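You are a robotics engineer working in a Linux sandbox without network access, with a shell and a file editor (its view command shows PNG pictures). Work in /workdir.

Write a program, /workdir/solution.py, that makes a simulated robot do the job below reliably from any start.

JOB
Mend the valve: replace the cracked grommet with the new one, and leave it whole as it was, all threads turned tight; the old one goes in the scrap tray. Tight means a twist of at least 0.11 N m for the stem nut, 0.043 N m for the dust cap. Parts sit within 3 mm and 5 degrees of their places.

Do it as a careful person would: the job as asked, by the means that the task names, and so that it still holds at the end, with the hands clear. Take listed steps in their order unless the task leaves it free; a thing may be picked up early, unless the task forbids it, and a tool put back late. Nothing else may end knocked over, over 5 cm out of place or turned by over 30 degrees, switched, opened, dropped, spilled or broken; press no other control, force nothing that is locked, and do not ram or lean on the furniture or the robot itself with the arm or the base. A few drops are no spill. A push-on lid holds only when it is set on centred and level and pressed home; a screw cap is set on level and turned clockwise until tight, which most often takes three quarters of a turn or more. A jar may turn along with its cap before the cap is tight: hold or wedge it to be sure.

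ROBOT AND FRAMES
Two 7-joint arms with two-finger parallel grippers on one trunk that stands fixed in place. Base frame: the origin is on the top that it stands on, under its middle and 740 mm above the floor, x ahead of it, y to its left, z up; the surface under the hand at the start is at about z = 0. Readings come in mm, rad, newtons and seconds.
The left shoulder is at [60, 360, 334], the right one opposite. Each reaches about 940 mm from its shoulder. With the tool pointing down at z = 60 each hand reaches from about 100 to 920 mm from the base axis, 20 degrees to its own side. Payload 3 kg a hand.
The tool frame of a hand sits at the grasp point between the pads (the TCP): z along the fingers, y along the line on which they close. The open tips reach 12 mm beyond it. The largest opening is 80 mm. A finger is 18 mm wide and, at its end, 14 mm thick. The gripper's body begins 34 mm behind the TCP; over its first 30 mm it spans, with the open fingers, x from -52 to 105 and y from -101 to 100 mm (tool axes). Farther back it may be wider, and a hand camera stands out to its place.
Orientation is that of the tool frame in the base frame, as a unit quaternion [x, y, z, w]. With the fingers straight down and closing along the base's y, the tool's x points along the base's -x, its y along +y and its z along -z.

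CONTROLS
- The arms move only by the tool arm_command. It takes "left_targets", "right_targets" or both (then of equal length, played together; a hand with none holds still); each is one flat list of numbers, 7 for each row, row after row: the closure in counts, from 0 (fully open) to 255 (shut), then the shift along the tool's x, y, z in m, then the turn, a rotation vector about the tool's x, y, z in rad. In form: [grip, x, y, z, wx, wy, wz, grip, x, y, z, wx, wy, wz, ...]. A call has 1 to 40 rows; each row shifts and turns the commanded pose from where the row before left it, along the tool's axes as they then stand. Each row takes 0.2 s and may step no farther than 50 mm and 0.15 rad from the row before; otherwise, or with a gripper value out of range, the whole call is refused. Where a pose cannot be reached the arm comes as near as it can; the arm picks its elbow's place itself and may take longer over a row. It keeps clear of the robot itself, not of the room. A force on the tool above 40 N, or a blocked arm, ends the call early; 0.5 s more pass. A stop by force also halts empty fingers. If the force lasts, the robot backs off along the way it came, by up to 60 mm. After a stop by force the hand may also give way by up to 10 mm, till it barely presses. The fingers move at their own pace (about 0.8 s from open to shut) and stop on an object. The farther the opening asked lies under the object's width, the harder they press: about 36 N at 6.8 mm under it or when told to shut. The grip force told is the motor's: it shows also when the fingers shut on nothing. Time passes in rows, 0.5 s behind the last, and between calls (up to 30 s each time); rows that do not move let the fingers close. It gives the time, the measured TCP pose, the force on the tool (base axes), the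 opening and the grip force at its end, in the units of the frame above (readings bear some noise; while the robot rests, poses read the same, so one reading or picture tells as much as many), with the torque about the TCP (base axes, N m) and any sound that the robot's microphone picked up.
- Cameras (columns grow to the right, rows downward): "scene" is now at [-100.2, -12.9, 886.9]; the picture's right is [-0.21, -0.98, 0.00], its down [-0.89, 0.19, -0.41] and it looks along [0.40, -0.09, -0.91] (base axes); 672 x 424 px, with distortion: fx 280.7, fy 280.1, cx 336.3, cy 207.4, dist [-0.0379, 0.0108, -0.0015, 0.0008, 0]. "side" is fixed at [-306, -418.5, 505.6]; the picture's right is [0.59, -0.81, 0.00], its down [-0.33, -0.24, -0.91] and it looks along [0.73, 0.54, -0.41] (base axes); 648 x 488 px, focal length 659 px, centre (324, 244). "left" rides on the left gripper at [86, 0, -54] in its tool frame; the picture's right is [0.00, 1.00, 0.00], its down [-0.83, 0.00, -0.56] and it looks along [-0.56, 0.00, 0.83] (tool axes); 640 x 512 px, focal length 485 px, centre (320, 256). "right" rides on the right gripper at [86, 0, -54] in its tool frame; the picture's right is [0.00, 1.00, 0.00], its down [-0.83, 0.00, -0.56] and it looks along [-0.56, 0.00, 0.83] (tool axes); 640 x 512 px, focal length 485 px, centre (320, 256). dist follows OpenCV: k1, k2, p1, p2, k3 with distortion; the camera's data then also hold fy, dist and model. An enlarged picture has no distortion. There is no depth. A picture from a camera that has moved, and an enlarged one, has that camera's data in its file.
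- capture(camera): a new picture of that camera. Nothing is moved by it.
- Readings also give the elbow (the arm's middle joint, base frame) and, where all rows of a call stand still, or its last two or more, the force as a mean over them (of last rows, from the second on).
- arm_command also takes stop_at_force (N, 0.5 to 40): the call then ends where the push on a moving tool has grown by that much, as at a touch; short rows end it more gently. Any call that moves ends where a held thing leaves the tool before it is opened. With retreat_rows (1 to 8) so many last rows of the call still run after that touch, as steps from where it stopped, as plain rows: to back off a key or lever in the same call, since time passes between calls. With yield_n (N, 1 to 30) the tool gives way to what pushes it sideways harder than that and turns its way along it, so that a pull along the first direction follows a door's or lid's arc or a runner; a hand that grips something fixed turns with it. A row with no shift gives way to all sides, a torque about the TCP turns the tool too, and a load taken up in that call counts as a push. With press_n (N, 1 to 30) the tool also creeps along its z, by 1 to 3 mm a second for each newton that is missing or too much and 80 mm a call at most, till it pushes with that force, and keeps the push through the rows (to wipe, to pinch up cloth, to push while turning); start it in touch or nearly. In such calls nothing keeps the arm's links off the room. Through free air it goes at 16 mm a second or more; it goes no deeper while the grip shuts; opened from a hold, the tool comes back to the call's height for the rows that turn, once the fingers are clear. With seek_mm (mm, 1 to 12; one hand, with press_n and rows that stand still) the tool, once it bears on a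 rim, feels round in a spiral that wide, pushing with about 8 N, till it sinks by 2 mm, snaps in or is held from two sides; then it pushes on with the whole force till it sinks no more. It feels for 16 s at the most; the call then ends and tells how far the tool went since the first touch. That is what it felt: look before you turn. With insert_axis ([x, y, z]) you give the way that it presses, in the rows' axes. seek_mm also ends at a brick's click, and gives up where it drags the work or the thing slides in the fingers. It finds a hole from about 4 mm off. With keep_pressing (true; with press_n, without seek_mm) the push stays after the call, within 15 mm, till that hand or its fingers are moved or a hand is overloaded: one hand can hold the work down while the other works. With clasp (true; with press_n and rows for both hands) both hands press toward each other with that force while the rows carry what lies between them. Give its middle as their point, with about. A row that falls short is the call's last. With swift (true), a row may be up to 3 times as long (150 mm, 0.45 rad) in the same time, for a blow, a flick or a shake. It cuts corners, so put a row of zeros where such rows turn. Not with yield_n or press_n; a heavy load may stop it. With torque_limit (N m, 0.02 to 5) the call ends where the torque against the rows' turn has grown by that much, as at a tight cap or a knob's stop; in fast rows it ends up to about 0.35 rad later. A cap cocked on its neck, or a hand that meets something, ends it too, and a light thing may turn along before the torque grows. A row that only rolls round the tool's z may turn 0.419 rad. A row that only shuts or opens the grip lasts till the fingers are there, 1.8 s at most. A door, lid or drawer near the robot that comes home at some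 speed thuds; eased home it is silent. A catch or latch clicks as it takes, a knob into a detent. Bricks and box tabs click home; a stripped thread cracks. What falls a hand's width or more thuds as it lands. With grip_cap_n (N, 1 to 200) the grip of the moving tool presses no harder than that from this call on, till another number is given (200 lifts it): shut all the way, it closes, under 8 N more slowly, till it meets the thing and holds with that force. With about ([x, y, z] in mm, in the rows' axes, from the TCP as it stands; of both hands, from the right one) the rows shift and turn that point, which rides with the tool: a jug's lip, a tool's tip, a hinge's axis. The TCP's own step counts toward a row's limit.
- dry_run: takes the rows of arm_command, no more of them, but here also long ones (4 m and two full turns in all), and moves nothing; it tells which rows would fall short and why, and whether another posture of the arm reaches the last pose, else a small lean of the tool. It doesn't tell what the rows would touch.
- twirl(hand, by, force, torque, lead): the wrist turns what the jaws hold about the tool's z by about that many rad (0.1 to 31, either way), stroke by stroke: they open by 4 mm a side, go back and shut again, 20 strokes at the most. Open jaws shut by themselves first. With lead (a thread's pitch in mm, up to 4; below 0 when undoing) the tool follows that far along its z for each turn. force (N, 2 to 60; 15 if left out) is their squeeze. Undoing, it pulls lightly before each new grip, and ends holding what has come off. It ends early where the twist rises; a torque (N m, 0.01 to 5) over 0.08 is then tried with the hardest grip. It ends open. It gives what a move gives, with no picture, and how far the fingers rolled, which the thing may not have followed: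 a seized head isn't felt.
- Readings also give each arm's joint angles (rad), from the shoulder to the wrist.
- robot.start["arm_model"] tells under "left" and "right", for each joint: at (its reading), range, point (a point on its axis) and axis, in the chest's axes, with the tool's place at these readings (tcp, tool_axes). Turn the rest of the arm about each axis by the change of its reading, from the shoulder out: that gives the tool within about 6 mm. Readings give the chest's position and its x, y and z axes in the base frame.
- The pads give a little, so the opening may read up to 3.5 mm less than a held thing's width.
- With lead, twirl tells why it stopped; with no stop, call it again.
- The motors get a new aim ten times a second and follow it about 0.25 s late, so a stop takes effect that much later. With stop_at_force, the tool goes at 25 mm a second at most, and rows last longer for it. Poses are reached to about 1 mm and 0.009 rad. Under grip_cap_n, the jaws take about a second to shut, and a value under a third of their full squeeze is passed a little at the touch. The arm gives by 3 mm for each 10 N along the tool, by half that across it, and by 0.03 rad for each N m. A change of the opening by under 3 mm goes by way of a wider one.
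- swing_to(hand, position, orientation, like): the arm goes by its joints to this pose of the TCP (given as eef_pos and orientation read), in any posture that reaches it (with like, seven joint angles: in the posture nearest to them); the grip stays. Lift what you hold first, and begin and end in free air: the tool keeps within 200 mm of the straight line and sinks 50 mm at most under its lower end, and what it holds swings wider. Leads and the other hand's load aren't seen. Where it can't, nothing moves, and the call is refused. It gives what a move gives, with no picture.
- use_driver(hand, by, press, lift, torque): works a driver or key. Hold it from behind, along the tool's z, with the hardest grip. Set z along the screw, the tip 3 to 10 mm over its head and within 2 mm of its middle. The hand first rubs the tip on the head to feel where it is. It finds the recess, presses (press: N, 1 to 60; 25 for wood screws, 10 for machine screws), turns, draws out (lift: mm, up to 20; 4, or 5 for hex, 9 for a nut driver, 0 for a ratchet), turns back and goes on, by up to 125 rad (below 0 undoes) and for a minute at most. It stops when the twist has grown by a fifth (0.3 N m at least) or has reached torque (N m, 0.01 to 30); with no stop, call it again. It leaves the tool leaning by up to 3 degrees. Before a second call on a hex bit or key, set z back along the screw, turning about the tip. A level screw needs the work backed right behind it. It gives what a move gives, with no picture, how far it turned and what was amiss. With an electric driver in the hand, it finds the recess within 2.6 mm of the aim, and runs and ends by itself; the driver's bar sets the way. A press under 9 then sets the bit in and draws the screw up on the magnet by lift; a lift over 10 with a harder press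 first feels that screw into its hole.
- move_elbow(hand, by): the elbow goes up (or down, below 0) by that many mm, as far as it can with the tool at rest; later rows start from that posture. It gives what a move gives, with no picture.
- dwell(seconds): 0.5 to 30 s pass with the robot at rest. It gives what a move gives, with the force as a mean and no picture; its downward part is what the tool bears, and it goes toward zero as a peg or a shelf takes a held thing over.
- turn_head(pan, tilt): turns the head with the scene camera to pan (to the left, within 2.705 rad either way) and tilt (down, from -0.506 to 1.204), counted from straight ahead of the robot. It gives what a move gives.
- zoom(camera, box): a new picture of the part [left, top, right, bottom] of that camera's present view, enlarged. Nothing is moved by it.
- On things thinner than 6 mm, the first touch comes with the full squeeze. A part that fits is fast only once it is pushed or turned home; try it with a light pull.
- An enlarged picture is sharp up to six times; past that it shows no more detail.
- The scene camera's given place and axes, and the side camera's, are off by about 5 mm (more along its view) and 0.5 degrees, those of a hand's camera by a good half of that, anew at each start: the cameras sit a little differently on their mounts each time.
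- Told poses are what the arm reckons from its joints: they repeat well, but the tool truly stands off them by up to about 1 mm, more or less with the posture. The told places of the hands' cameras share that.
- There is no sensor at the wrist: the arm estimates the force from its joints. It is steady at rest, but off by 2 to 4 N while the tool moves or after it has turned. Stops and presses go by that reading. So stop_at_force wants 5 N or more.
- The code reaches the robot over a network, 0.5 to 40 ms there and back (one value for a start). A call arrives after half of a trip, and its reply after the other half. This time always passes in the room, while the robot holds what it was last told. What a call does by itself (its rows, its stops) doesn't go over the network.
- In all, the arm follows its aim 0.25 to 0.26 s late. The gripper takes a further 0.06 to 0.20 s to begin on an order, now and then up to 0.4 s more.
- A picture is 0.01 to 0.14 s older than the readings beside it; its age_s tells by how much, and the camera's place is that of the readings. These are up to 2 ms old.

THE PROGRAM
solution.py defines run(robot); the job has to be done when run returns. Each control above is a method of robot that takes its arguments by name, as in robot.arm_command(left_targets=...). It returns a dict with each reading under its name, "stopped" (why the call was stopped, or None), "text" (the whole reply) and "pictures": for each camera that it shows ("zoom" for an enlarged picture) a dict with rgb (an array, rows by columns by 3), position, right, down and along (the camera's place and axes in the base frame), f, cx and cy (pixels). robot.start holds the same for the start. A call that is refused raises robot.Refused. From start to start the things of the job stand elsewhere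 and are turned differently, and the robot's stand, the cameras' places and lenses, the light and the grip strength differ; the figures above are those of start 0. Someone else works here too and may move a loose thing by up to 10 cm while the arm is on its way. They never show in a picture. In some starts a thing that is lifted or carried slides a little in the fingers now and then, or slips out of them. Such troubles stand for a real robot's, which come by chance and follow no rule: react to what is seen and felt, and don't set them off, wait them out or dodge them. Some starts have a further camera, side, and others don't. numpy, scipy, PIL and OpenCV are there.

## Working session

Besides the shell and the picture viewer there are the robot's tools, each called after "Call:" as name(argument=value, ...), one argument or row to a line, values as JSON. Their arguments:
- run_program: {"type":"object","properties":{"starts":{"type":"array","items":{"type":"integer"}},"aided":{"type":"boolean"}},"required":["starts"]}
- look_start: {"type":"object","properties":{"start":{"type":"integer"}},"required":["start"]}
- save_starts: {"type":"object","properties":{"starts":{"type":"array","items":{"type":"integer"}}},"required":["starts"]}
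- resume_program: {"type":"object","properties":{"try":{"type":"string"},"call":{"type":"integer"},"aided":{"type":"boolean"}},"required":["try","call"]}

Start 0 reads:
time: 0.0
left_eef_pos: [498.2, 289.5, 350.1]
left_orientation: [0.0, 1.0, 0.0, 0.0]
left_wrist_force: [0.0, 0.0, 0.0]
left_torque: [0.0, 0.0, 0.0]
left_width: 80.0
left_finger_force: 0.0
left_joint angles: [0.082, -0.328, 0.072, 2.374, 0.026, 1.096, 0.138]
left_elbow: [36.1, 356.0, 660.1]
right_eef_pos: [582.3, -101.4, 380.2]
right_orientation: [0.0, 1.0, 0.0, 0.0]
right_wrist_force: [0.0, 0.0, 0.0]
right_torque: [0.0, 0.0, 0.0]
right_width: 80.0
right_finger_force: 0.1
right_joint angles: [0.377, 0.075, 0.086, 1.85, -0.007, 1.218, 0.466]
right_elbow: [156.0, -315.0, 642.9]
chest position: [-0.2, 0.1, 334.0]
chest axes: [[1.0, 0.0, 0.0], [0.0, 1.0, 0.0], [0.0, 0.0, 1.0]]
head pan, tilt: [-0.213, 1.148]
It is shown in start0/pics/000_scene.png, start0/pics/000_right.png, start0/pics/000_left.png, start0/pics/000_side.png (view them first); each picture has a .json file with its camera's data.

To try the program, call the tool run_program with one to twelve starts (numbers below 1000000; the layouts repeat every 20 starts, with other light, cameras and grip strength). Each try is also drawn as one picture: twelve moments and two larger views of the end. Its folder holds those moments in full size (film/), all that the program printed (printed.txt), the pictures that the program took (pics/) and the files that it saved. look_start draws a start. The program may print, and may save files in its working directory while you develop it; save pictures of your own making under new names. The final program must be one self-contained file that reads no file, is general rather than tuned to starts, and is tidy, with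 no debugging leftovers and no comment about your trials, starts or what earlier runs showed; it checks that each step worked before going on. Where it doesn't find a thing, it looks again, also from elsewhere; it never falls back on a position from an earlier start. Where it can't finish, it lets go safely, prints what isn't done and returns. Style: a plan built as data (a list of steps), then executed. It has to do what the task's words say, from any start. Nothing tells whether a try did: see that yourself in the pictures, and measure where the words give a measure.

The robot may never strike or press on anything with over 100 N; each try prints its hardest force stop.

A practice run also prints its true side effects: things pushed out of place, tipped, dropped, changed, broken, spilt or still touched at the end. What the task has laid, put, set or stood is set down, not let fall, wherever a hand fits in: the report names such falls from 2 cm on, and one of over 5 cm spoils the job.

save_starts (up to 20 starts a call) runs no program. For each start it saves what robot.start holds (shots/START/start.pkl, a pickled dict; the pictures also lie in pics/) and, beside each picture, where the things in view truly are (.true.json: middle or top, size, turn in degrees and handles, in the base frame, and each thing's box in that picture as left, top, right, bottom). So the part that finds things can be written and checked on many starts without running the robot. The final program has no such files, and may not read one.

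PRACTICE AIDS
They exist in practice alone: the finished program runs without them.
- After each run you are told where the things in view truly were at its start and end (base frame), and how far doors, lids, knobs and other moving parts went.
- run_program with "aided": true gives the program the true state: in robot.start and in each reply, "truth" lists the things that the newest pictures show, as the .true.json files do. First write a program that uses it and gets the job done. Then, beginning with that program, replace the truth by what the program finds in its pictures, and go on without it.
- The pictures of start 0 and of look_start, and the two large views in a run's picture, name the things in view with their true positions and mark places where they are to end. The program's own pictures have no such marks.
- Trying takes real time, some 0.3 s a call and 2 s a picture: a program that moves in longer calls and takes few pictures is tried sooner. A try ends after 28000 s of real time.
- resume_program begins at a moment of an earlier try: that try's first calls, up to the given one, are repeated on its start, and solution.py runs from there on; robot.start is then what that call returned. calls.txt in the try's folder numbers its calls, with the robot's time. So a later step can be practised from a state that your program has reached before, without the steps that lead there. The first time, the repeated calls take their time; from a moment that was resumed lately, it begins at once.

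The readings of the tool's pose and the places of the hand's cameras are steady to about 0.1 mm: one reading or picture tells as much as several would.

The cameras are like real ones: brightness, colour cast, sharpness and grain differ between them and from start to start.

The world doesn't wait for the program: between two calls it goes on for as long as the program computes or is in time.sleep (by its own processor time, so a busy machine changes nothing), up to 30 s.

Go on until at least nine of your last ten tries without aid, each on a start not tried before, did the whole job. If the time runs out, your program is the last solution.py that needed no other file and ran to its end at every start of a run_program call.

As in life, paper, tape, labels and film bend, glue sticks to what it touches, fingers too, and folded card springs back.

```bash
cd /workdir; ls -laR . | head -50; cat start0/pics/*.json; nproc; free -g
```

```text
.:
total 16
drwxr-xr-x  4 agent agent 4096 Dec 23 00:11 .
drwxr-xr-x 22 root  root  4096 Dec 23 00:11 ..
drwxr-xr-x  2 agent agent 4096 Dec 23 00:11 pics
drwxr-xr-x  3 agent agent 4096 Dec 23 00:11 start0

./pics:
total 8
drwxr-xr-x 2 agent agent 4096 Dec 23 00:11 .
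drwxr-xr-x 4 agent agent 4096 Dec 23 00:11 ..

./start0:
total 12
drwxr-xr-x 3 agent agent 4096 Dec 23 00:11 .
drwxr-xr-x 4 agent agent 4096 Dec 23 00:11 ..
drwxr-xr-x 2 agent agent 4096 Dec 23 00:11 pics

./start0/pics:
total 1512
drwxr-xr-x 2 agent agent   4096 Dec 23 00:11 .
drwxr-xr-x 3 agent agent   4096 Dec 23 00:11 ..
-rw-r--r-- 1 agent agent    190 Jan  1  1970 000_left.json
-rw-r--r-- 1 agent agent 399202 Jan  1  1970 000_left.png
-rw-r--r-- 1 agent agent    194 Jan  1  1970 000_right.json
-rw-r--r-- 1 agent agent 277706 Jan  1  1970 000_right.png
-rw-r--r-- 1 agent agent    276 Jan  1  1970 000_scene.json
-rw-r--r-- 1 agent agent 425376 Jan  1  1970 000_scene.png
-rw-r--r-- 1 agent agent    197 Jan  1  1970 000_side.json
-rw-r--r-- 1 agent agent 413816 Jan  1  1970 000_side.png
{"position": [412.2, 290.2, 403.8], "right": [0.0004, 1.0, 0.0006], "down": [0.8271, -0.0007, 0.5622], "along": [0.5622, 0.0002, -0.8271], "f": 485.0, "cx": 320.0, "cy": 256.0, "age_s": 0.1}{"position": [496.1, -101.1, 433.7], "right": [0.0013, 1.0, 0.0003], "down": [0.8268, -0.0013, 0.5624], "along": [0.5624, -0.0004, -0.8268], "f": 485.0, "cx": 320.0, "cy": 256.0, "age_s": 0.077}{"position": [-100.2, -12.9, 886.9], "right": [-0.2108, -0.9775, 0.0], "down": [-0.8919, 0.1923, -0.4094], "along": [0.4002, -0.0863, -0.9124], "f": 280.7, "cx": 336.3, "cy": 207.4, "fy": 280.1, "dist": [-0.0379, 0.0108, -0.0015, 0.0008, 0], "model": "radial", "age_s": 0.086}{"position": [-306.0, -418.5, 505.6], "right": [0.5909, -0.8068, 0.0], "down": [-0.3329, -0.2438, -0.9109], "along": [0.7349, 0.5382, -0.4126], "f": 659.2, "cx": 324.0, "cy": 244.0, "age_s": 0.103}2
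               total        used        free      shared  buff/cache   available
Mem:               3           0           3           0           0           3
Swap:              0           0           0
```

View /workdir/start0/pics/000_scene.png

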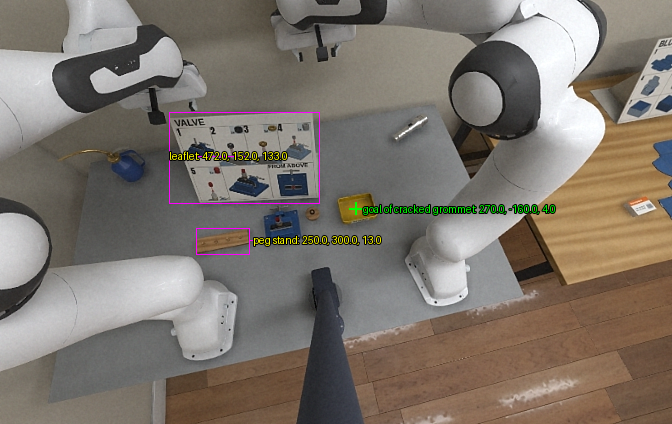

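View /workdir/start0/pics/000_right.png

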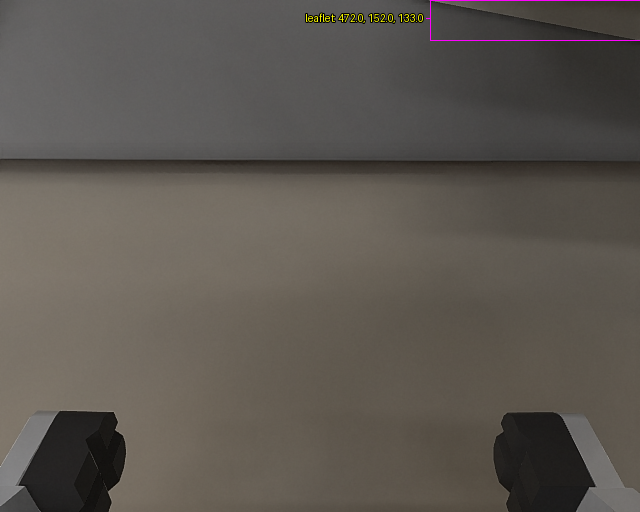

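View /workdir/start0/pics/000_left.png

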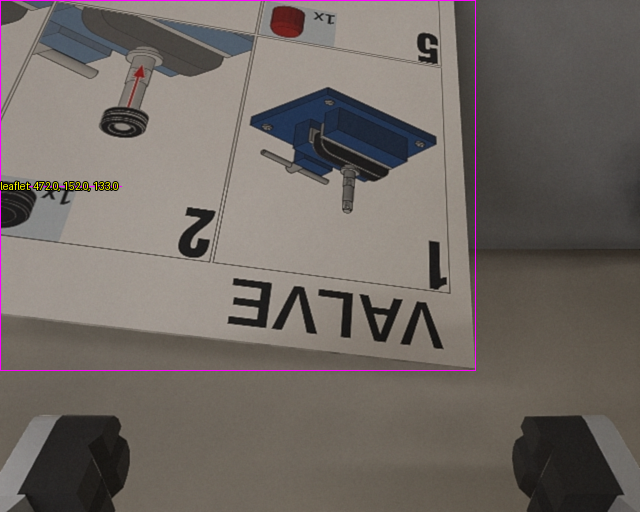

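View /workdir/start0/pics/000_side.png

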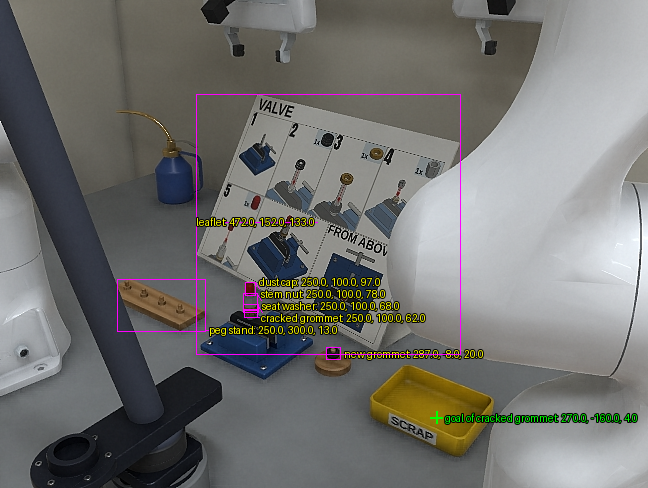

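Call:
save_starts(
  starts=[0,1,2,3,4,5,6,7,8,9,10,11,12,13,14,15,16,17,18,19],
)

```text
shots/0: start.pkl, pics/000_scene.true.json, pics/000_right.true.json, pics/000_left.true.json, pics/000_side.true.json
shots/1: start.pkl, pics/000_scene.true.json, pics/000_right.true.json, pics/000_left.true.json, pics/000_side.true.json
shots/2: start.pkl, pics/000_scene.true.json, pics/000_right.true.json, pics/000_left.true.json, pics/000_side.true.json
shots/3: start.pkl, pics/000_scene.true.json, pics/000_right.true.json, pics/000_left.true.json, pics/000_side.true.json
shots/4: start.pkl, pics/000_scene.true.json, pics/000_right.true.json, pics/000_left.true.json, pics/000_side.true.json
shots/5: start.pkl, pics/000_scene.true.json, pics/000_right.true.json, pics/000_left.true.json, pics/000_side.true.json
shots/6: start.pkl, pics/000_scene.true.json, pics/000_right.true.json, pics/000_left.true.json, pics/000_side.true.json
shots/7: start.pkl, pics/000_scene.true.json, pics/000_right.true.json, pics/000_left.true.json, pics/000_side.true.json
shots/8: start.pkl, pics/000_scene.true.json, pics/000_right.true.json, pics/000_left.true.json, pics/000_side.true.json
shots/9: start.pkl, pics/000_scene.true.json, pics/000_right.true.json, pics/000_left.true.json, pics/000_side.true.json
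shots/10: start.pkl, pics/000_scene.true.json, pics/000_right.true.json, pics/000_left.true.json, pics/000_side.true.json
shots/11: start.pkl, pics/000_scene.true.json, pics/000_right.true.json, pics/000_left.true.json, pics/000_side.true.json
shots/12: start.pkl, pics/000_scene.true.json, pics/000_right.true.json, pics/000_left.true.json, pics/000_side.true.json
shots/13: start.pkl, pics/000_scene.true.json, pics/000_right.true.json, pics/000_left.true.json, pics/000_side.true.json
shots/14: start.pkl, pics/000_scene.true.json, pics/000_right.true.json, pics/000_left.true.json, pics/000_side.true.json
shots/15: start.pkl, pics/000_scene.true.json, pics/000_right.true.json, pics/000_left.true.json, pics/000_side.true.json
shots/16: start.pkl, pics/000_scene.true.json, pics/000_right.true.json, pics/000_left.true.json, pics/000_side.true.json
shots/17: start.pkl, pics/000_scene.true.json, pics/000_right.true.json, pics/000_left.true.json, pics/000_side.true.json
shots/18: start.pkl, pics/000_scene.true.json, pics/000_right.true.json, pics/000_left.true.json, pics/000_side.true.json
shots/19: start.pkl, pics/000_scene.true.json, pics/000_right.true.json, pics/000_left.true.json, pics/000_side.true.json
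```

```bash
cd /workdir; ls -la shots/0 shots/0/pics; cat shots/0/pics/*.true.json; python3 -c "
import pickle
s=pickle.load(open('shots/0/start.pkl','rb'))
for k,v in s.items():
    if k=='pictures':
        for c,p in v.items(): print(c,{a:(b if a!='rgb' else b.shape) for a,b in p.items()})
    else: print(k,repr(v))
"; python3 -V; python3 -c "import cv2,scipy,numpy;print(cv2.__version__,scipy.__version__,numpy.__version__)"; pip list 2>/dev/null
```

```text
shots/0:
total 3700
drwxr-xr-x  3 agent agent    4096 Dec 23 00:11 .
drwxr-xr-x 22 agent agent    4096 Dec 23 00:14 ..
drwxr-xr-x  2 agent agent    4096 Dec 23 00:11 pics
-rw-r--r--  1 agent agent 3774732 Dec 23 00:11 start.pkl

shots/0/pics:
total 1600
drwxr-xr-x 2 agent agent   4096 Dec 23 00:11 .
drwxr-xr-x 3 agent agent   4096 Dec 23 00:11 ..
-rw-r--r-- 1 agent agent    190 Jan  1  1970 000_left.json
-rw-r--r-- 1 agent agent 421251 Jan  1  1970 000_left.png
-rw-r--r-- 1 agent agent   1096 Jan  1  1970 000_left.true.json
-rw-r--r-- 1 agent agent    194 Jan  1  1970 000_right.json
-rw-r--r-- 1 agent agent 302137 Jan  1  1970 000_right.png
-rw-r--r-- 1 agent agent   1097 Jan  1  1970 000_right.true.json
-rw-r--r-- 1 agent agent    276 Jan  1  1970 000_scene.json
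-rw-r--r-- 1 agent agent 444051 Jan  1  1970 000_scene.png
-rw-r--r-- 1 agent agent   1129 Jan  1  1970 000_scene.true.json
-rw-r--r-- 1 agent agent    197 Jan  1  1970 000_side.json
-rw-r--r-- 1 agent agent 421989 Jan  1  1970 000_side.png
-rw-r--r-- 1 agent agent   1273 Jan  1  1970 000_side.true.json
{"time_s": 0.0, "things": [{"name": "new grommet", "centre": [287.0, -8.0, 20.0], "size": [17.0, 17.0, 8.0], "yaw": -80.0, "tilt": 0, "foot_top_z": [16.0, 24.0]}, {"name": "seat washer", "centre": [250.0, 100.0, 68.0], "size": [19.0, 19.0, 4.0], "yaw": -90.0, "tilt": 0, "foot_top_z": [66.0, 70.0]}, {"name": "stem nut", "centre": [250.0, 100.0, 78.0], "size": [15.0, 17.0, 15.0], "yaw": -90.0, "tilt": 0, "foot_top_z": [70.0, 85.0]}, {"name": "dust cap", "centre": [250.0, 100.0, 97.0], "size": [13.0, 13.0, 13.0], "yaw": -90.0, "tilt": 0, "foot_top_z": [90.0, 103.0]}, {"name": "cracked grommet", "centre": [250.0, 100.0, 62.0], "size": [17.0, 17.0, 8.0], "yaw": -90.0, "tilt": 0, "foot_top_z": [58.0, 66.0]}, {"name": "scrap", "top": [270.0, -160.0, 4.0], "size": [114.0, 84.0], "yaw": -90.0}, {"name": "leaflet", "centre": [472.0, 152.0, 133.0], "size": [420.0, 193.0, 265.0], "yaw": -99.0, "tilt": 0, "foot_top_z": [0.0, 265.0], "box": [0, 0, 475, 370]}, {"name": "peg stand", "centre": [250.0, 300.0, 13.0], "size": [170.0, 50.0, 25.0], "yaw": -90.0, "tilt": 0, "foot_top_z": [0.0, 25.0]}]}{"time_s": 0.0, "things": [{"name": "new grommet", "centre": [287.0, -8.0, 20.0], "size": [17.0, 17.0, 8.0], "yaw": -80.0, "tilt": 0, "foot_top_z": [16.0, 24.0]}, {"name": "seat washer", "centre": [250.0, 100.0, 68.0], "size": [19.0, 19.0, 4.0], "yaw": -90.0, "tilt": 0, "foot_top_z": [66.0, 70.0]}, {"name": "stem nut", "centre": [250.0, 100.0, 78.0], "size": [15.0, 17.0, 15.0], "yaw": -90.0, "tilt":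 0, "foot_top_z": [70.0, 85.0]}, {"name": "dust cap", "centre": [250.0, 100.0, 97.0], "size": [13.0, 13.0, 13.0], "yaw": -90.0, "tilt": 0, "foot_top_z": [90.0, 103.0]}, {"name": "cracked grommet", "centre": [250.0, 100.0, 62.0], "size": [17.0, 17.0, 8.0], "yaw": -90.0, "tilt": 0, "foot_top_z": [58.0, 66.0]}, {"name": "scrap", "top": [270.0, -160.0, 4.0], "size": [114.0, 84.0], "yaw": -90.0}, {"name": "leaflet", "centre": [472.0, 152.0, 133.0], "size": [420.0, 193.0, 265.0], "yaw": -99.0, "tilt": 0, "foot_top_z": [0.0, 265.0], "box": [430, 0, 640, 40]}, {"name": "peg stand", "centre": [250.0, 300.0, 13.0], "size": [170.0, 50.0, 25.0], "yaw": -90.0, "tilt": 0, "foot_top_z": [0.0, 25.0]}]}{"time_s": 0.0, "things": [{"name": "new grommet", "centre": [287.0, -8.0, 20.0], "size": [17.0, 17.0, 8.0], "yaw": -80.0, "tilt": 0, "foot_top_z": [16.0, 24.0]}, {"name": "seat washer", "centre": [250.0, 100.0, 68.0], "size": [19.0, 19.0, 4.0], "yaw": -90.0, "tilt": 0, "foot_top_z": [66.0, 70.0]}, {"name": "stem nut", "centre": [250.0, 100.0, 78.0], "size": [15.0, 17.0, 15.0], "yaw": -90.0, "tilt": 0, "foot_top_z": [70.0, 85.0]}, {"name": "dust cap", "centre": [250.0, 100.0, 97.0], "size": [13.0, 13.0, 13.0], "yaw": -90.0, "tilt": 0, "foot_top_z": [90.0, 103.0]}, {"name": "cracked grommet", "centre": [250.0, 100.0, 62.0], "size": [17.0, 17.0, 8.0], "yaw": -90.0, "tilt": 0, "foot_top_z": [58.0, 66.0]}, {"name": "scrap", "top": [270.0, -160.0, 4.0], "size": [114.0, 84.0], "yaw": -90.0}, {"name": "leaflet", "centre": [472.0, 152.0, 133.0], "size": [420.0, 193.0, 265.0], "yaw": -99.0, "tilt": 0, "foot_top_z": [0.0, 265.0], "box": [169, 112, 319, 203]}, {"name": "peg stand", "centre": [250.0, 300.0, 13.0], "size": [170.0, 50.0, 25.0], "yaw": -90.0, "tilt": 0, "foot_top_z": [0.0, 25.0], "box":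 [196, 228, 249, 254]}]}{"time_s": 0.0, "things": [{"name": "new grommet", "centre": [287.0, -8.0, 20.0], "size": [17.0, 17.0, 8.0], "yaw": -80.0, "tilt": 0, "foot_top_z": [16.0, 24.0], "box": [326, 347, 340, 359]}, {"name": "seat washer", "centre": [250.0, 100.0, 68.0], "size": [19.0, 19.0, 4.0], "yaw": -90.0, "tilt": 0, "foot_top_z": [66.0, 70.0], "box": [243, 304, 258, 312]}, {"name": "stem nut", "centre": [250.0, 100.0, 78.0], "size": [15.0, 17.0, 15.0], "yaw": -90.0, "tilt": 0, "foot_top_z": [70.0, 85.0], "box": [243, 293, 257, 309]}, {"name": "dust cap", "centre": [250.0, 100.0, 97.0], "size": [13.0, 13.0, 13.0], "yaw": -90.0, "tilt": 0, "foot_top_z": [90.0, 103.0], "box": [245, 282, 255, 295]}, {"name": "cracked grommet", "centre": [250.0, 100.0, 62.0], "size": [17.0, 17.0, 8.0], "yaw": -90.0, "tilt": 0, "foot_top_z": [58.0, 66.0], "box": [244, 310, 257, 317]}, {"name": "scrap", "top": [270.0, -160.0, 4.0], "size": [114.0, 84.0], "yaw": -90.0}, {"name": "leaflet", "centre": [472.0, 152.0, 133.0], "size": [420.0, 193.0, 265.0], "yaw": -99.0, "tilt": 0, "foot_top_z": [0.0, 265.0], "box": [196, 94, 460, 354]}, {"name": "peg stand", "centre": [250.0, 300.0, 13.0], "size": [170.0, 50.0, 25.0], "yaw": -90.0, "tilt": 0, "foot_top_z": [0.0, 25.0], "box": [117, 279, 205, 331]}]}stopped None
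text 'time: 0.0\nleft_eef_pos: [498.2, 289.5, 350.1]\nleft_orientation: [0.0, 1.0, 0.0, 0.0]\nleft_wrist_force: [0.0, 0.0, 0.0]\nleft_torque: [0.0, 0.0, 0.0]\nleft_width: 80.0\nleft_finger_force: 0.0\nleft_joint angles: [0.082, -0.328, 0.072, 2.374, 0.026, 1.096, 0.138]\nleft_elbow: [36.1, 356.0, 660.1]\nright_eef_pos: [582.3, -101.4, 380.2]\nright_orientation: [0.0, 1.0, 0.0, 0.0]\nright_wrist_force: [0.0, 0.0, 0.0]\nright_torque: [0.0, 0.0, 0.0]\nright_width: 80.0\nright_finger_force: 0.1\nright_joint angles: [0.377, 0.075, 0.086, 1.85, -0.007, 1.218, 0.466]\nright_elbow: [156.0, -315.0, 642.9]\nchest position: [-0.2, 0.1, 334.0]\nchest axes: [[1.0, 0.0, 0.0], [0.0, 1.0, 0.0], [0.0, 0.0, 1.0]]\nhead pan, tilt: [-0.213, 1.148]'
time 0.0
left_eef_pos [498.2, 289.5, 350.1]
left_orientation [0.0, 1.0, 0.0, 0.0]
left_wrist_force [0.0, 0.0, 0.0]
left_torque [0.0, 0.0, 0.0]
left_width 80.0
left_finger_force 0.0
left_joint angles [0.082, -0.328, 0.072, 2.374, 0.026, 1.096, 0.138]
left_elbow [36.1, 356.0, 660.1]
right_eef_pos [582.3, -101.4, 380.2]
right_orientation [0.0, 1.0, 0.0, 0.0]
right_wrist_force [0.0, 0.0, 0.0]
right_torque [0.0, 0.0, 0.0]
right_width 80.0
right_finger_force 0.1
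right_joint angles [0.377, 0.075, 0.086, 1.85, -0.007, 1.218, 0.466]
right_elbow [156.0, -315.0, 642.9]
chest position [-0.2, 0.1, 334.0]
chest axes [[1.0, 0.0, 0.0], [0.0, 1.0, 0.0], [0.0, 0.0, 1.0]]
head pan, tilt [-0.213, 1.148]
scene {'position': array([-100.2,  -12.9,  886.9]), 'right': array([-0.2108, -0.9775,  0.    ]), 'down': array([-0.8919,  0.1923, -0.4094]), 'along': array([ 0.4002, -0.0863, -0.9124]), 'f': 280.7, 'cx': 336.3, 'cy': 207.4, 'fy': 280.1, 'dist': array([-0.0379,  0.0108, -0.0015,  0.0008,  0.    ]), 'model': 'radial', 'age_s': 0.086, 'rgb': (424, 672, 3)}
right {'position': array([ 496.1, -101.1,  433.7]), 'right': array([1.3e-03, 1.0e+00, 3.0e-04]), 'down': array([ 0.8268, -0.0013,  0.5624]), 'along': array([ 5.624e-01, -4.000e-04, -8.268e-01]), 'f': 485.0, 'cx': 320.0, 'cy': 256.0, 'age_s': 0.077, 'rgb': (512, 640, 3)}
left {'position': array([412.2, 290.2, 403.8]), 'right': array([4.e-04, 1.e+00, 6.e-04]), 'down': array([ 8.271e-01, -7.000e-04,  5.622e-01]), 'along': array([ 5.622e-01,  2.000e-04, -8.271e-01]), 'f': 485.0, 'cx': 320.0, 'cy': 256.0, 'age_s': 0.1, 'rgb': (512, 640, 3)}
side {'position': array([-306. , -418.5,  505.6]), 'right': array([ 0.5909, -0.8068,  0.    ]), 'down': array([-0.3329, -0.2438, -0.9109]), 'along': array([ 0.7349,  0.5382, -0.4126]), 'f': 659.2, 'cx': 324.0, 'cy': 244.0, 'age_s': 0.103, 'rgb': (488, 648, 3)}
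arm_model {'left': {'at': [0.08221, -0.3276, 0.07173, 2.37347, 0.0267, 1.09537, 0.13806], 'range': [[-2.86234, 2.86234], [-1.72788, 1.72788], [-2.86234, 2.86234], [0.10472, 3.03687], [-2.86234, 2.86234], [-0.57596, 3.12414], [-3.64774, 2.07694]], 'point': [[60.0, 360.0, 0.0], [60.0, 360.0, 0.0], [-41.4, 368.3, 299.2], [35.8, 356.1, 325.7], [411.0, 301.7, 223.2], [411.0, 301.7, 223.2], [498.2, 289.6, 116.1]], 'axis': [[0.0, 0.0, -1.0], [0.082, 0.9966, 0.0], [0.3207, -0.0264, -0.9468], [0.1494, 0.9885, 0.023], [-0.8805, 0.1224, 0.458], [0.1373, 0.9905, -0.0007], [0.0004, 0.0006, 1.0]], 'slides': [False, False, False, False, False, False, False], 'tcp': [498.1, 289.5, 16.1], 'tool_axes': [[-1.0, -0.0002, 0.0004], [-0.0002, 1.0, -0.0006], [-0.0004, -0.0006, -1.0]]}, 'right': {'at': [0.37664, 0.07522, 0.08604, 1.8497, -0.0075, 1.21754, 0.46565], 'range': [[-2.86234, 2.86234], [-1.72788, 1.72788], [-2.86234, 2.86234], [0.10472, 3.03687], [-2.86234, 2.86234], [-0.57596, 3.12414], [-3.64774, 2.07694]], 'point': [[60.0, -360.0, 0.0], [60.0, -360.0, 0.0], [82.1, -351.3, 315.1], [155.7, -314.5, 309.0], [503.5, -140.8, 253.4], [503.5, -140.8, 253.4], [582.1, -101.4, 146.3]], 'axis': [[0.0, 0.0, 1.0], [-0.3678, 0.9299, 0.0], [0.0698, 0.0276, 0.9972], [-0.4461, 0.895, 0.0065], [0.8386, 0.4205, -0.3464], [-0.4485, 0.8938, -0.0006], [-0.0002, -0.0008, -1.0]], 'slides': [False, False, False, False, False, False, False], 'tcp': [582.1, -101.5, 46.3], 'tool_axes': [[-1.0, 0.0005, 0.0002], [0.0005, 1.0, -0.0008], [-0.0002, -0.0008, -1.0]]}}
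Python 3.13.15
4.12.0 1.16.1 2.3.5
```

```bash
cd /workdir; python3 -c "
import pickle,json
for i in range(20):
    s=pickle.load(open(f'shots/{i}/start.pkl','rb'))
    t=json.load(open(f'shots/{i}/pics/000_scene.true.json'))['things']
    print(i,s['left_eef_pos'],s['right_eef_pos'],s['head pan, tilt'],s['chest position'],s['pictures']['scene']['position'],s['pictures']['scene']['f'],s['pictures']['left']['f'],s['pictures']['scene']['rgb'].shape,s['pictures']['left']['rgb'].shape)
    for x in t: print('    ',x['name'],x.get('centre',x.get('top')),x['size'],x['yaw'],x.get('foot_top_z'))
"
python3 -c "
from PIL import Image
for k in range(3):
    W=Image.new('RGB',(672*3,424*3))
    for j in range(9):
        i=k*9+j
        if i>=20: break
        W.paste(Image.open(f'/workdir/shots/{i}/pics/000_scene.png'),(672*(j%3),424*(j//3)))
    W.save(f'/workdir/pics/m{k}.png')
"
```

```text
0 [498.2, 289.5, 350.1] [582.3, -101.4, 380.2] [-0.213, 1.148] [-0.2, 0.1, 334.0] [-100.2  -12.9  886.9] 280.7 485.0 (424, 672, 3) (512, 640, 3)
     new grommet [287.0, -8.0, 20.0] [17.0, 17.0, 8.0] -80.0 [16.0, 24.0]
     seat washer [250.0, 100.0, 68.0] [19.0, 19.0, 4.0] -90.0 [66.0, 70.0]
     stem nut [250.0, 100.0, 78.0] [15.0, 17.0, 15.0] -90.0 [70.0, 85.0]
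     dust cap [250.0, 100.0, 97.0] [13.0, 13.0, 13.0] -90.0 [90.0, 103.0]
     cracked grommet [250.0, 100.0, 62.0] [17.0, 17.0, 8.0] -90.0 [58.0, 66.0]
     scrap [270.0, -160.0, 4.0] [114.0, 84.0] -90.0 None
     leaflet [472.0, 152.0, 133.0] [420.0, 193.0, 265.0] -99.0 [0.0, 265.0]
     peg stand [250.0, 300.0, 13.0] [170.0, 50.0, 25.0] -90.0 [0.0, 25.0]
1 [479.9, 360.1, 370.3] [485.2, 1.1, 389.1] [-0.185, 1.075] [0.2, 0.0, 334.2] [-94.7 -12.3 891.5] 281.3 485.0 (424, 672, 3) (512, 640, 3)
     new grommet [180.0, 25.0, 20.0] [17.0, 17.0, 8.0] -107.0 [16.0, 24.0]
     seat washer [250.0, 150.0, 68.0] [19.0, 19.0, 4.0] -90.0 [66.0, 70.0]
     stem nut [250.0, 150.0, 78.0] [15.0, 17.0, 15.0] -90.0 [70.0, 85.0]
     dust cap [250.0, 150.0, 97.0] [13.0, 13.0, 13.0] -90.0 [90.0, 103.0]
     cracked grommet [250.0, 150.0, 62.0] [17.0, 17.0, 8.0] -90.0 [58.0, 66.0]
     scrap [270.0, -110.0, 4.0] [114.0, 84.0] -90.0 None
     leaflet [469.0, 197.0, 133.0] [420.0, 193.0, 265.0] -78.0 [0.0, 265.0]
     peg stand [250.0, 350.0, 13.0] [170.0, 50.0, 25.0] -90.0 [0.0, 25.0]
2 [412.6, 467.5, 353.8] [484.7, 16.8, 294.4] [0.175, 1.035] [-0.1, -0.1, 334.1] [-91.7  12.  894.3] 317.4 485.0 (424, 672, 3) (512, 640, 3)
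     new grommet [167.0, 34.0, 20.0] [17.0, 17.0, 8.0] -125.0 [16.0, 24.0]
     seat washer [200.0, 150.0, 68.0] [19.0, 19.0, 4.0] -90.0 [66.0, 70.0]
     stem nut [200.0, 150.0, 78.0] [15.0, 17.0, 15.0] -90.0 [70.0, 85.0]
     dust cap [200.0, 150.0, 97.0] [13.0, 13.0, 13.0] -90.0 [90.0, 103.0]
     cracked grommet [200.0, 150.0, 62.0] [17.0, 17.0, 8.0] -90.0 [58.0, 66.0]
     scrap [220.0, -110.0, 4.0] [114.0, 84.0] -90.0 None
     leaflet [429.0, 261.0, 133.0] [420.0, 193.0, 265.0] -90.0 [0.0, 265.0]
     oil can [530.0, 701.0, 93.0] [186.0, 78.0, 186.0] -70.0 [0.0, 186.0]
     scrap tray [220.0, -110.0, 14.0] [120.0, 90.0, 28.0] -90.0 [0.0, 28.0]
     peg stand [200.0, 350.0, 13.0] [170.0, 50.0, 25.0] -90.0 [0.0, 25.0]
     round peg block [167.0, 34.0, 13.0] [48.0, 48.0, 26.0] -125.0 [0.0, 26.0]
3 [570.5, 323.0, 308.9] [606.8, -166.8, 298.6] [-0.316, 0.99] [0.2, -0.1, 334.1] [-90.8 -22.7 896.8] 313.6 485.0 (424, 672, 3) (512, 640, 3)
     new grommet [223.0, -24.0, 20.0] [17.0, 17.0, 8.0] -72.0 [16.0, 24.0]
     seat washer [300.0, 100.0, 68.0] [19.0, 19.0, 4.0] -90.0 [66.0, 70.0]
     stem nut [300.0, 100.0, 78.0] [15.0, 17.0, 15.0] -90.0 [70.0, 85.0]
     dust cap [300.0, 100.0, 97.0] [13.0, 13.0, 13.0] -90.0 [90.0, 103.0]
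     cracked grommet [300.0, 100.0, 62.0] [17.0, 17.0, 8.0] -90.0 [58.0, 66.0]
     scrap [342.0, -33.0, 4.0] [114.0, 84.0] -91.0 None
     leaflet [554.0, 61.0, 133.0] [420.0, 193.0, 265.0] -100.0 [0.0, 265.0]
     torch [610.0, -440.0, 22.0] [167.0, 44.0, 44.0] -65.0 [0.0, 44.0]
     oil can [630.0, 650.0, 93.0] [186.0, 78.0, 186.0] -70.0 [0.0, 186.0]
     peg stand [300.0, 300.0, 13.0] [170.0, 50.0, 25.0] -90.0 [0.0, 25.0]
     scrap tray [342.0, -33.0, 14.0] [120.0, 90.0, 28.0] -91.0 [0.0, 28.0]
4 [540.9, 413.6, 372.3] [663.8, -157.2, 383.3] [0.066, 1.103] [0.1, -0.2, 333.9] [-95.7   4.3 889.8] 329.4 485.0 (424, 672, 3) (512, 640, 3)
     new grommet [252.0, -69.0, 20.0] [17.0, 17.0, 8.0] -100.0 [16.0, 24.0]
     seat washer [300.0, 100.0, 68.0] [19.0, 19.0, 4.0] -90.0 [66.0, 70.0]
     stem nut [300.0, 100.0, 78.0] [15.0, 17.0, 15.0] -90.0 [70.0, 85.0]
     dust cap [300.0, 100.0, 97.0] [13.0, 13.0, 13.0] -90.0 [90.0, 103.0]
     cracked grommet [300.0, 100.0, 62.0] [17.0, 17.0, 8.0] -90.0 [58.0, 66.0]
     scrap [356.0, -48.0, 4.0] [114.0, 84.0] 83.0 None
     leaflet [569.0, 52.0, 133.0] [420.0, 193.0, 265.0] -86.0 [0.0, 265.0]
     oil can [630.0, 650.0, 93.0] [186.0, 78.0, 186.0] -70.0 [0.0, 186.0]
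5 [498.9, 212.7, 302.1] [511.4, -229.1, 374.3] [-0.134, 1.222] [0.1, 0.0, 334.1] [-105.    -7.4  882.6] 356.9 485.0 (424, 672, 3) (512, 640, 3)
     new grommet [144.0, -78.0, 20.0] [17.0, 17.0, 8.0] -74.0 [16.0, 24.0]
     seat washer [200.0, 50.0, 68.0] [19.0, 19.0, 4.0] -90.0 [66.0, 70.0]
     stem nut [200.0, 50.0, 78.0] [15.0, 17.0, 15.0] -90.0 [70.0, 85.0]
     dust cap [200.0, 50.0, 97.0] [13.0, 13.0, 13.0] -90.0 [90.0, 103.0]
     cracked grommet [200.0, 50.0, 62.0] [17.0, 17.0, 8.0] -90.0 [58.0, 66.0]
     scrap [220.0, -210.0, 4.0] [114.0, 84.0] -90.0 None
     leaflet [406.0, 152.0, 133.0] [420.0, 193.0, 265.0] -73.0 [0.0, 265.0]
     peg stand [200.0, 250.0, 13.0] [170.0, 50.0, 25.0] -90.0 [0.0, 25.0]
     oil can [530.0, 600.0, 93.0] [186.0, 78.0, 186.0] -70.0 [0.0, 186.0]
     torch [510.0, -490.0, 22.0] [167.0, 44.0, 44.0] -65.0 [0.0, 44.0]
6 [480.7, 66.7, 371.8] [422.4, -376.2, 293.0] [-0.079, 1.204] [-0.1, 0.0, 334.0] [-103.3   -4.5  883.7] 303.2 485.0 (424, 672, 3) (512, 640, 3)
     new grommet [320.0, -224.0, 20.0] [17.0, 17.0, 8.0] -100.0 [16.0, 24.0]
     seat washer [250.0, 0.0, 68.0] [19.0, 19.0, 4.0] -90.0 [66.0, 70.0]
     stem nut [250.0, 0.0, 78.0] [15.0, 17.0, 15.0] -90.0 [70.0, 85.0]
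     dust cap [250.0, 0.0, 97.0] [13.0, 13.0, 13.0] -90.0 [90.0, 103.0]
     cracked grommet [250.0, 0.0, 62.0] [17.0, 17.0, 8.0] -90.0 [58.0, 66.0]
     scrap [195.0, -226.0, 4.0] [114.0, 84.0] 4.0 None
     leaflet [420.0, 112.0, 133.0] [420.0, 193.0, 265.0] -86.0 [0.0, 265.0]
     round peg block [320.0, -224.0, 13.0] [48.0, 48.0, 26.0] -100.0 [0.0, 26.0]
     torch [560.0, -540.0, 22.0] [167.0, 44.0, 44.0] -65.0 [0.0, 44.0]
     scrap tray [195.0, -226.0, 14.0] [120.0, 90.0, 28.0] 4.0 [0.0, 28.0]
7 [446.1, 502.5, 366.8] [633.1, -9.0, 332.1] [0.312, 1.073] [0.0, 0.1, 334.1] [-96.6  20.4 891.6] 292.8 485.0 (424, 672, 3) (512, 640, 3)
     new grommet [265.0, 75.0, 20.0] [17.0, 17.0, 8.0] -77.0 [16.0, 24.0]
     seat washer [300.0, 200.0, 68.0] [19.0, 19.0, 4.0] -90.0 [66.0, 70.0]
     stem nut [300.0, 200.0, 78.0] [15.0, 17.0, 15.0] -90.0 [70.0, 85.0]
     dust cap [300.0, 200.0, 97.0] [13.0, 13.0, 13.0] -90.0 [90.0, 103.0]
     cracked grommet [300.0, 200.0, 62.0] [17.0, 17.0, 8.0] -90.0 [58.0, 66.0]
     scrap [320.0, -60.0, 4.0] [114.0, 84.0] -90.0 None
     leaflet [565.0, 219.0, 133.0] [420.0, 193.0, 265.0] -83.0 [0.0, 265.0]
     peg stand [300.0, 400.0, 13.0] [170.0, 50.0, 25.0] -90.0 [0.0, 25.0]
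     oil can [630.0, 750.0, 93.0] [186.0, 78.0, 186.0] -70.0 [0.0, 186.0]
8 [548.2, 419.4, 286.0] [631.6, -140.8, 351.2] [-0.044, 1.14] [-0.0, -0.1, 334.0] [-98.2  -2.6 887.5] 291.9 485.0 (424, 672, 3) (512, 640, 3)
     new grommet [224.0, -5.0, 20.0] [17.0, 17.0, 8.0] -105.0 [16.0, 24.0]
     seat washer [300.0, 150.0, 68.0] [19.0, 19.0, 4.0] -90.0 [66.0, 70.0]
     stem nut [300.0, 150.0, 78.0] [15.0, 17.0, 15.0] -90.0 [70.0, 85.0]
     dust cap [300.0, 150.0, 97.0] [13.0, 13.0, 13.0] -90.0 [90.0, 103.0]
     scrap [320.0, -110.0, 4.0] [114.0, 84.0] -90.0 None
     leaflet [532.0, 60.0, 133.0] [420.0, 193.0, 265.0] -106.0 [0.0, 265.0]
     oil can [630.0, 700.0, 93.0] [186.0, 78.0, 186.0] -70.0 [0.0, 186.0]
     peg stand [300.0, 350.0, 13.0] [170.0, 50.0, 25.0] -90.0 [0.0, 25.0]
     torch [610.0, -390.0, 22.0] [167.0, 44.0, 44.0] -65.0 [0.0, 44.0]
9 [422.1, 238.2, 383.8] [554.6, -184.5, 328.9] [-0.037, 1.063] [0.1, 0.0, 333.9] [-92.7  -2.6 892.4] 315.3 485.0 (424, 672, 3) (512, 640, 3)
     new grommet [200.0, -28.0, 20.0] [17.0, 17.0, 8.0] -88.0 [16.0, 24.0]
     seat washer [200.0, 100.0, 68.0] [19.0, 19.0, 4.0] -90.0 [66.0, 70.0]
     stem nut [200.0, 100.0, 78.0] [15.0, 17.0, 15.0] -90.0 [70.0, 85.0]
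     dust cap [200.0, 100.0, 97.0] [13.0, 13.0, 13.0] -90.0 [90.0, 103.0]
     cracked grommet [200.0, 100.0, 62.0] [17.0, 17.0, 8.0] -90.0 [58.0, 66.0]
     scrap [220.0, -160.0, 4.0] [114.0, 84.0] -90.0 None
     leaflet [397.0, 226.0, 133.0] [420.0, 193.0, 265.0] -85.0 [0.0, 265.0]
     torch [510.0, -440.0, 22.0] [167.0, 44.0, 44.0] -65.0 [0.0, 44.0]
     peg stand [200.0, 300.0, 13.0] [170.0, 50.0, 25.0] -90.0 [0.0, 25.0]
10 [592.5, 181.3, 317.8] [546.3, -325.2, 367.4] [-0.169, 1.22] [0.0, 0.0, 333.9] [-105.2   -9.4  882.7] 370.0 485.0 (424, 672, 3) (512, 640, 3)
     new grommet [130.0, -109.0, 20.0] [17.0, 17.0, 8.0] -87.0 [16.0, 24.0]
     seat washer [200.0, 50.0, 68.0] [19.0, 19.0, 4.0] -90.0 [66.0, 70.0]
     stem nut [200.0, 50.0, 78.0] [15.0, 17.0, 15.0] -90.0 [70.0, 85.0]
     dust cap [200.0, 50.0, 97.0] [13.0, 13.0, 13.0] -90.0 [90.0, 103.0]
     cracked grommet [200.0, 50.0, 62.0] [17.0, 17.0, 8.0] -90.0 [58.0, 66.0]
     scrap [220.0, -210.0, 4.0] [114.0, 84.0] -90.0 None
     leaflet [473.0, 88.0, 133.0] [420.0, 193.0, 265.0] -97.0 [0.0, 265.0]
     torch [510.0, -490.0, 22.0] [167.0, 44.0, 44.0] -65.0 [0.0, 44.0]
11 [547.3, 379.5, 383.6] [677.9, -142.1, 292.8] [-0.55, 1.005] [0.1, -0.3, 334.0] [-99.3 -37.2 896.3] 347.5 485.0 (424, 672, 3) (512, 640, 3)
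     new grommet [235.0, 11.0, 20.0] [17.0, 17.0, 8.0] -109.0 [16.0, 24.0]
     seat washer [300.0, 100.0, 68.0] [19.0, 19.0, 4.0] -90.0 [66.0, 70.0]
     stem nut [300.0, 100.0, 78.0] [15.0, 17.0, 15.0] -90.0 [70.0, 85.0]
     dust cap [300.0, 100.0, 97.0] [13.0, 13.0, 13.0] -90.0 [90.0, 103.0]
     cracked grommet [300.0, 100.0, 62.0] [17.0, 17.0, 8.0] -90.0 [58.0, 66.0]
     scrap [271.0, -128.0, 4.0] [114.0, 84.0] -87.0 None
     leaflet [530.0, 153.0, 133.0] [420.0, 193.0, 265.0] -106.0 [0.0, 265.0]
     torch [610.0, -440.0, 22.0] [167.0, 44.0, 44.0] -65.0 [0.0, 44.0]
     oil can [630.0, 650.0, 93.0] [186.0, 78.0, 186.0] -70.0 [0.0, 186.0]
12 [477.7, 278.1, 376.5] [543.1, -135.3, 284.7] [-0.262, 1.159] [0.0, 0.0, 334.0] [-101.6  -15.6  886.4] 357.0 485.0 (424, 672, 3) (512, 640, 3)
     new grommet [270.0, -31.0, 20.0] [17.0, 17.0, 8.0] -119.0 [16.0, 24.0]
     seat washer [250.0, 100.0, 68.0] [19.0, 19.0, 4.0] -90.0 [66.0, 70.0]
     stem nut [250.0, 100.0, 78.0] [15.0, 17.0, 15.0] -90.0 [70.0, 85.0]
     dust cap [250.0, 100.0, 97.0] [13.0, 13.0, 13.0] -90.0 [90.0, 103.0]
     cracked grommet [250.0, 100.0, 62.0] [17.0, 17.0, 8.0] -90.0 [58.0, 66.0]
     scrap [270.0, -160.0, 4.0] [114.0, 84.0] -90.0 None
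     leaflet [508.0, 112.0, 133.0] [420.0, 193.0, 265.0] -106.0 [0.0, 265.0]
     scrap tray [270.0, -160.0, 14.0] [120.0, 90.0, 28.0] -90.0 [0.0, 28.0]
     round peg block [270.0, -31.0, 13.0] [48.0, 48.0, 26.0] -119.0 [0.0, 26.0]
     torch [560.0, -440.0, 22.0] [167.0, 44.0, 44.0] -65.0 [0.0, 44.0]
     peg stand [250.0, 300.0, 13.0] [170.0, 50.0, 25.0] -90.0 [0.0, 25.0]
13 [524.5, 295.4, 389.1] [583.1, -110.2, 365.2] [0.105, 1.161] [0.2, -0.2, 333.9] [-100.1    6.2  886.2] 301.5 485.0 (424, 672, 3) (512, 640, 3)
     new grommet [282.0, -27.0, 20.0] [17.0, 17.0, 8.0] -83.0 [16.0, 24.0]
     seat washer [300.0, 100.0, 68.0] [19.0, 19.0, 4.0] -90.0 [66.0, 70.0]
     stem nut [300.0, 100.0, 78.0] [15.0, 17.0, 15.0] -90.0 [70.0, 85.0]
     dust cap [300.0, 100.0, 97.0] [13.0, 13.0, 13.0] -90.0 [90.0, 103.0]
     cracked grommet [300.0, 100.0, 62.0] [17.0, 17.0, 8.0] -90.0 [58.0, 66.0]
     scrap [262.0, -122.0, 4.0] [114.0, 84.0] 7.0 None
     leaflet [547.0, 4.0, 133.0] [420.0, 193.0, 265.0] -110.0 [0.0, 265.0]
     peg stand [300.0, 300.0, 13.0] [170.0, 50.0, 25.0] -90.0 [0.0, 25.0]
14 [394.9, 487.7, 390.0] [552.2, 8.2, 304.7] [0.269, 1.213] [0.1, -0.0, 334.0] [-105.9   14.8  883.1] 290.4 485.0 (424, 672, 3) (512, 640, 3)
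     new grommet [127.0, 46.0, 20.0] [17.0, 17.0, 8.0] -67.0 [16.0, 24.0]
     seat washer [200.0, 200.0, 68.0] [19.0, 19.0, 4.0] -90.0 [66.0, 70.0]
     stem nut [200.0, 200.0, 78.0] [15.0, 17.0, 15.0] -90.0 [70.0, 85.0]
     dust cap [200.0, 200.0, 97.0] [13.0, 13.0, 13.0] -90.0 [90.0, 103.0]
     cracked grommet [200.0, 200.0, 62.0] [17.0, 17.0, 8.0] -90.0 [58.0, 66.0]
     scrap [220.0, -60.0, 4.0] [114.0, 84.0] -90.0 None
     leaflet [440.0, 270.0, 133.0] [420.0, 193.0, 265.0] -81.0 [0.0, 265.0]
     peg stand [200.0, 400.0, 13.0] [170.0, 50.0, 25.0] -90.0 [0.0, 25.0]
     oil can [530.0, 751.0, 93.0] [186.0, 78.0, 186.0] -70.0 [0.0, 186.0]
15 [514.3, 261.3, 285.8] [615.2, -217.5, 340.3] [0.119, 1.18] [-0.0, 0.0, 334.0] [-101.7    7.   885.1] 339.4 485.0 (424, 672, 3) (512, 640, 3)
     new grommet [196.0, -21.0, 20.0] [17.0, 17.0, 8.0] -99.0 [16.0, 24.0]
     seat washer [250.0, 100.0, 68.0] [19.0, 19.0, 4.0] -90.0 [66.0, 70.0]
     stem nut [250.0, 100.0, 78.0] [15.0, 17.0, 15.0] -90.0 [70.0, 85.0]
     dust cap [250.0, 100.0, 97.0] [13.0, 13.0, 13.0] -90.0 [90.0, 103.0]
     cracked grommet [250.0, 100.0, 62.0] [17.0, 17.0, 8.0] -90.0 [58.0, 66.0]
     scrap [270.0, -160.0, 4.0] [114.0, 84.0] -90.0 None
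     leaflet [519.0, 145.0, 133.0] [420.0, 193.0, 265.0] -78.0 [0.0, 265.0]
     peg stand [250.0, 300.0, 13.0] [170.0, 50.0, 25.0] -90.0 [0.0, 25.0]
     torch [560.0, -440.0, 22.0] [167.0, 44.0, 44.0] -65.0 [0.0, 44.0]
     oil can [580.0, 650.0, 93.0] [186.0, 78.0, 186.0] -70.0 [0.0, 186.0]
16 [531.7, 33.1, 293.2] [459.2, -313.5, 289.1] [-0.578, 1.11] [-0.1, -0.2, 333.9] [-106.4  -34.9  889.4] 338.2 485.0 (424, 672, 3) (512, 640, 3)
     new grommet [190.0, -141.0, 20.0] [17.0, 17.0, 8.0] -80.0 [16.0, 24.0]
     seat washer [250.0, 0.0, 68.0] [19.0, 19.0, 4.0] -90.0 [66.0, 70.0]
     stem nut [250.0, 0.0, 78.0] [15.0, 17.0, 15.0] -90.0 [70.0, 85.0]
     dust cap [250.0, 0.0, 97.0] [13.0, 13.0, 13.0] -90.0 [90.0, 103.0]
     cracked grommet [250.0, 0.0, 62.0] [17.0, 17.0, 8.0] -90.0 [58.0, 66.0]
     scrap [270.0, -260.0, 4.0] [114.0, 84.0] -90.0 None
     leaflet [538.0, -25.0, 133.0] [420.0, 193.0, 265.0] -97.0 [0.0, 265.0]
     scrap tray [270.0, -260.0, 14.0] [120.0, 90.0, 28.0] -90.0 [0.0, 28.0]
     torch [560.0, -540.0, 22.0] [167.0, 44.0, 44.0] -65.0 [0.0, 44.0]
     round peg block [190.0, -141.0, 13.0] [48.0, 48.0, 26.0] -80.0 [0.0, 26.0]
     peg stand [250.0, 200.0, 13.0] [170.0, 50.0, 25.0] -90.0 [0.0, 25.0]
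17 [453.0, 495.5, 320.6] [479.1, 76.0, 365.7] [0.084, 1.18] [-0.1, -0.0, 334.0] [-101.5    4.9  885. ] 330.6 485.0 (424, 672, 3) (512, 640, 3)
     new grommet [82.0, 110.0, 20.0] [17.0, 17.0, 8.0] -115.0 [16.0, 24.0]
     seat washer [150.0, 200.0, 68.0] [19.0, 19.0, 4.0] -90.0 [66.0, 70.0]
     stem nut [150.0, 200.0, 78.0] [15.0, 17.0, 15.0] -90.0 [70.0, 85.0]
     dust cap [150.0, 200.0, 97.0] [13.0, 13.0, 13.0] -90.0 [90.0, 103.0]
     cracked grommet [150.0, 200.0, 62.0] [17.0, 17.0, 8.0] -90.0 [58.0, 66.0]
     scrap [170.0, -60.0, 4.0] [114.0, 84.0] -90.0 None
     leaflet [407.0, 139.0, 133.0] [420.0, 193.0, 265.0] -95.0 [0.0, 265.0]
     oil can [480.0, 750.0, 93.0] [186.0, 78.0, 186.0] -70.0 [0.0, 186.0]
     peg stand [150.0, 400.0, 13.0] [170.0, 50.0, 25.0] -90.0 [0.0, 25.0]
18 [462.1, 266.6, 369.9] [612.6, -220.5, 377.5] [-0.155, 1.155] [-0.0, 0.2, 334.2] [-100.1   -9.3  886.5] 288.5 485.0 (424, 672, 3) (512, 640, 3)
     new grommet [222.0, -42.0, 20.0] [17.0, 17.0, 8.0] -73.0 [16.0, 24.0]
     seat washer [250.0, 100.0, 68.0] [19.0, 19.0, 4.0] -90.0 [66.0, 70.0]
     stem nut [250.0, 100.0, 78.0] [15.0, 17.0, 15.0] -90.0 [70.0, 85.0]
     dust cap [250.0, 100.0, 97.0] [13.0, 13.0, 13.0] -90.0 [90.0, 103.0]
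     cracked grommet [250.0, 100.0, 62.0] [17.0, 17.0, 8.0] -90.0 [58.0, 66.0]
     scrap [270.0, -160.0, 4.0] [114.0, 84.0] -90.0 None
     leaflet [473.0, 97.0, 133.0] [420.0, 193.0, 265.0] -101.0 [0.0, 265.0]
     peg stand [250.0, 300.0, 13.0] [170.0, 50.0, 25.0] -90.0 [0.0, 25.0]
     torch [560.0, -440.0, 22.0] [167.0, 44.0, 44.0] -65.0 [0.0, 44.0]
19 [526.6, 364.2, 337.4] [582.8, -132.8, 352.2] [-0.316, 1.201] [0.1, -0.2, 334.0] [-105.7  -17.8  883.9] 373.1 485.0 (424, 672, 3) (512, 640, 3)
     new grommet [266.0, -29.0, 20.0] [17.0, 17.0, 8.0] -82.0 [16.0, 24.0]
     seat washer [250.0, 100.0, 68.0] [19.0, 19.0, 4.0] -90.0 [66.0, 70.0]
     stem nut [250.0, 100.0, 78.0] [15.0, 17.0, 15.0] -90.0 [70.0, 85.0]
     dust cap [250.0, 100.0, 97.0] [13.0, 13.0, 13.0] -90.0 [90.0, 103.0]
     cracked grommet [250.0, 100.0, 62.0] [17.0, 17.0, 8.0] -90.0 [58.0, 66.0]
     scrap [270.0, -160.0, 4.0] [114.0, 84.0] -90.0 None
     leaflet [452.0, 28.0, 133.0] [420.0, 193.0, 265.0] -87.0 [0.0, 265.0]
     oil can [580.0, 650.0, 93.0] [186.0, 78.0, 186.0] -70.0 [0.0, 186.0]
     peg stand [250.0, 300.0, 13.0] [170.0, 50.0, 25.0] -90.0 [0.0, 25.0]
```

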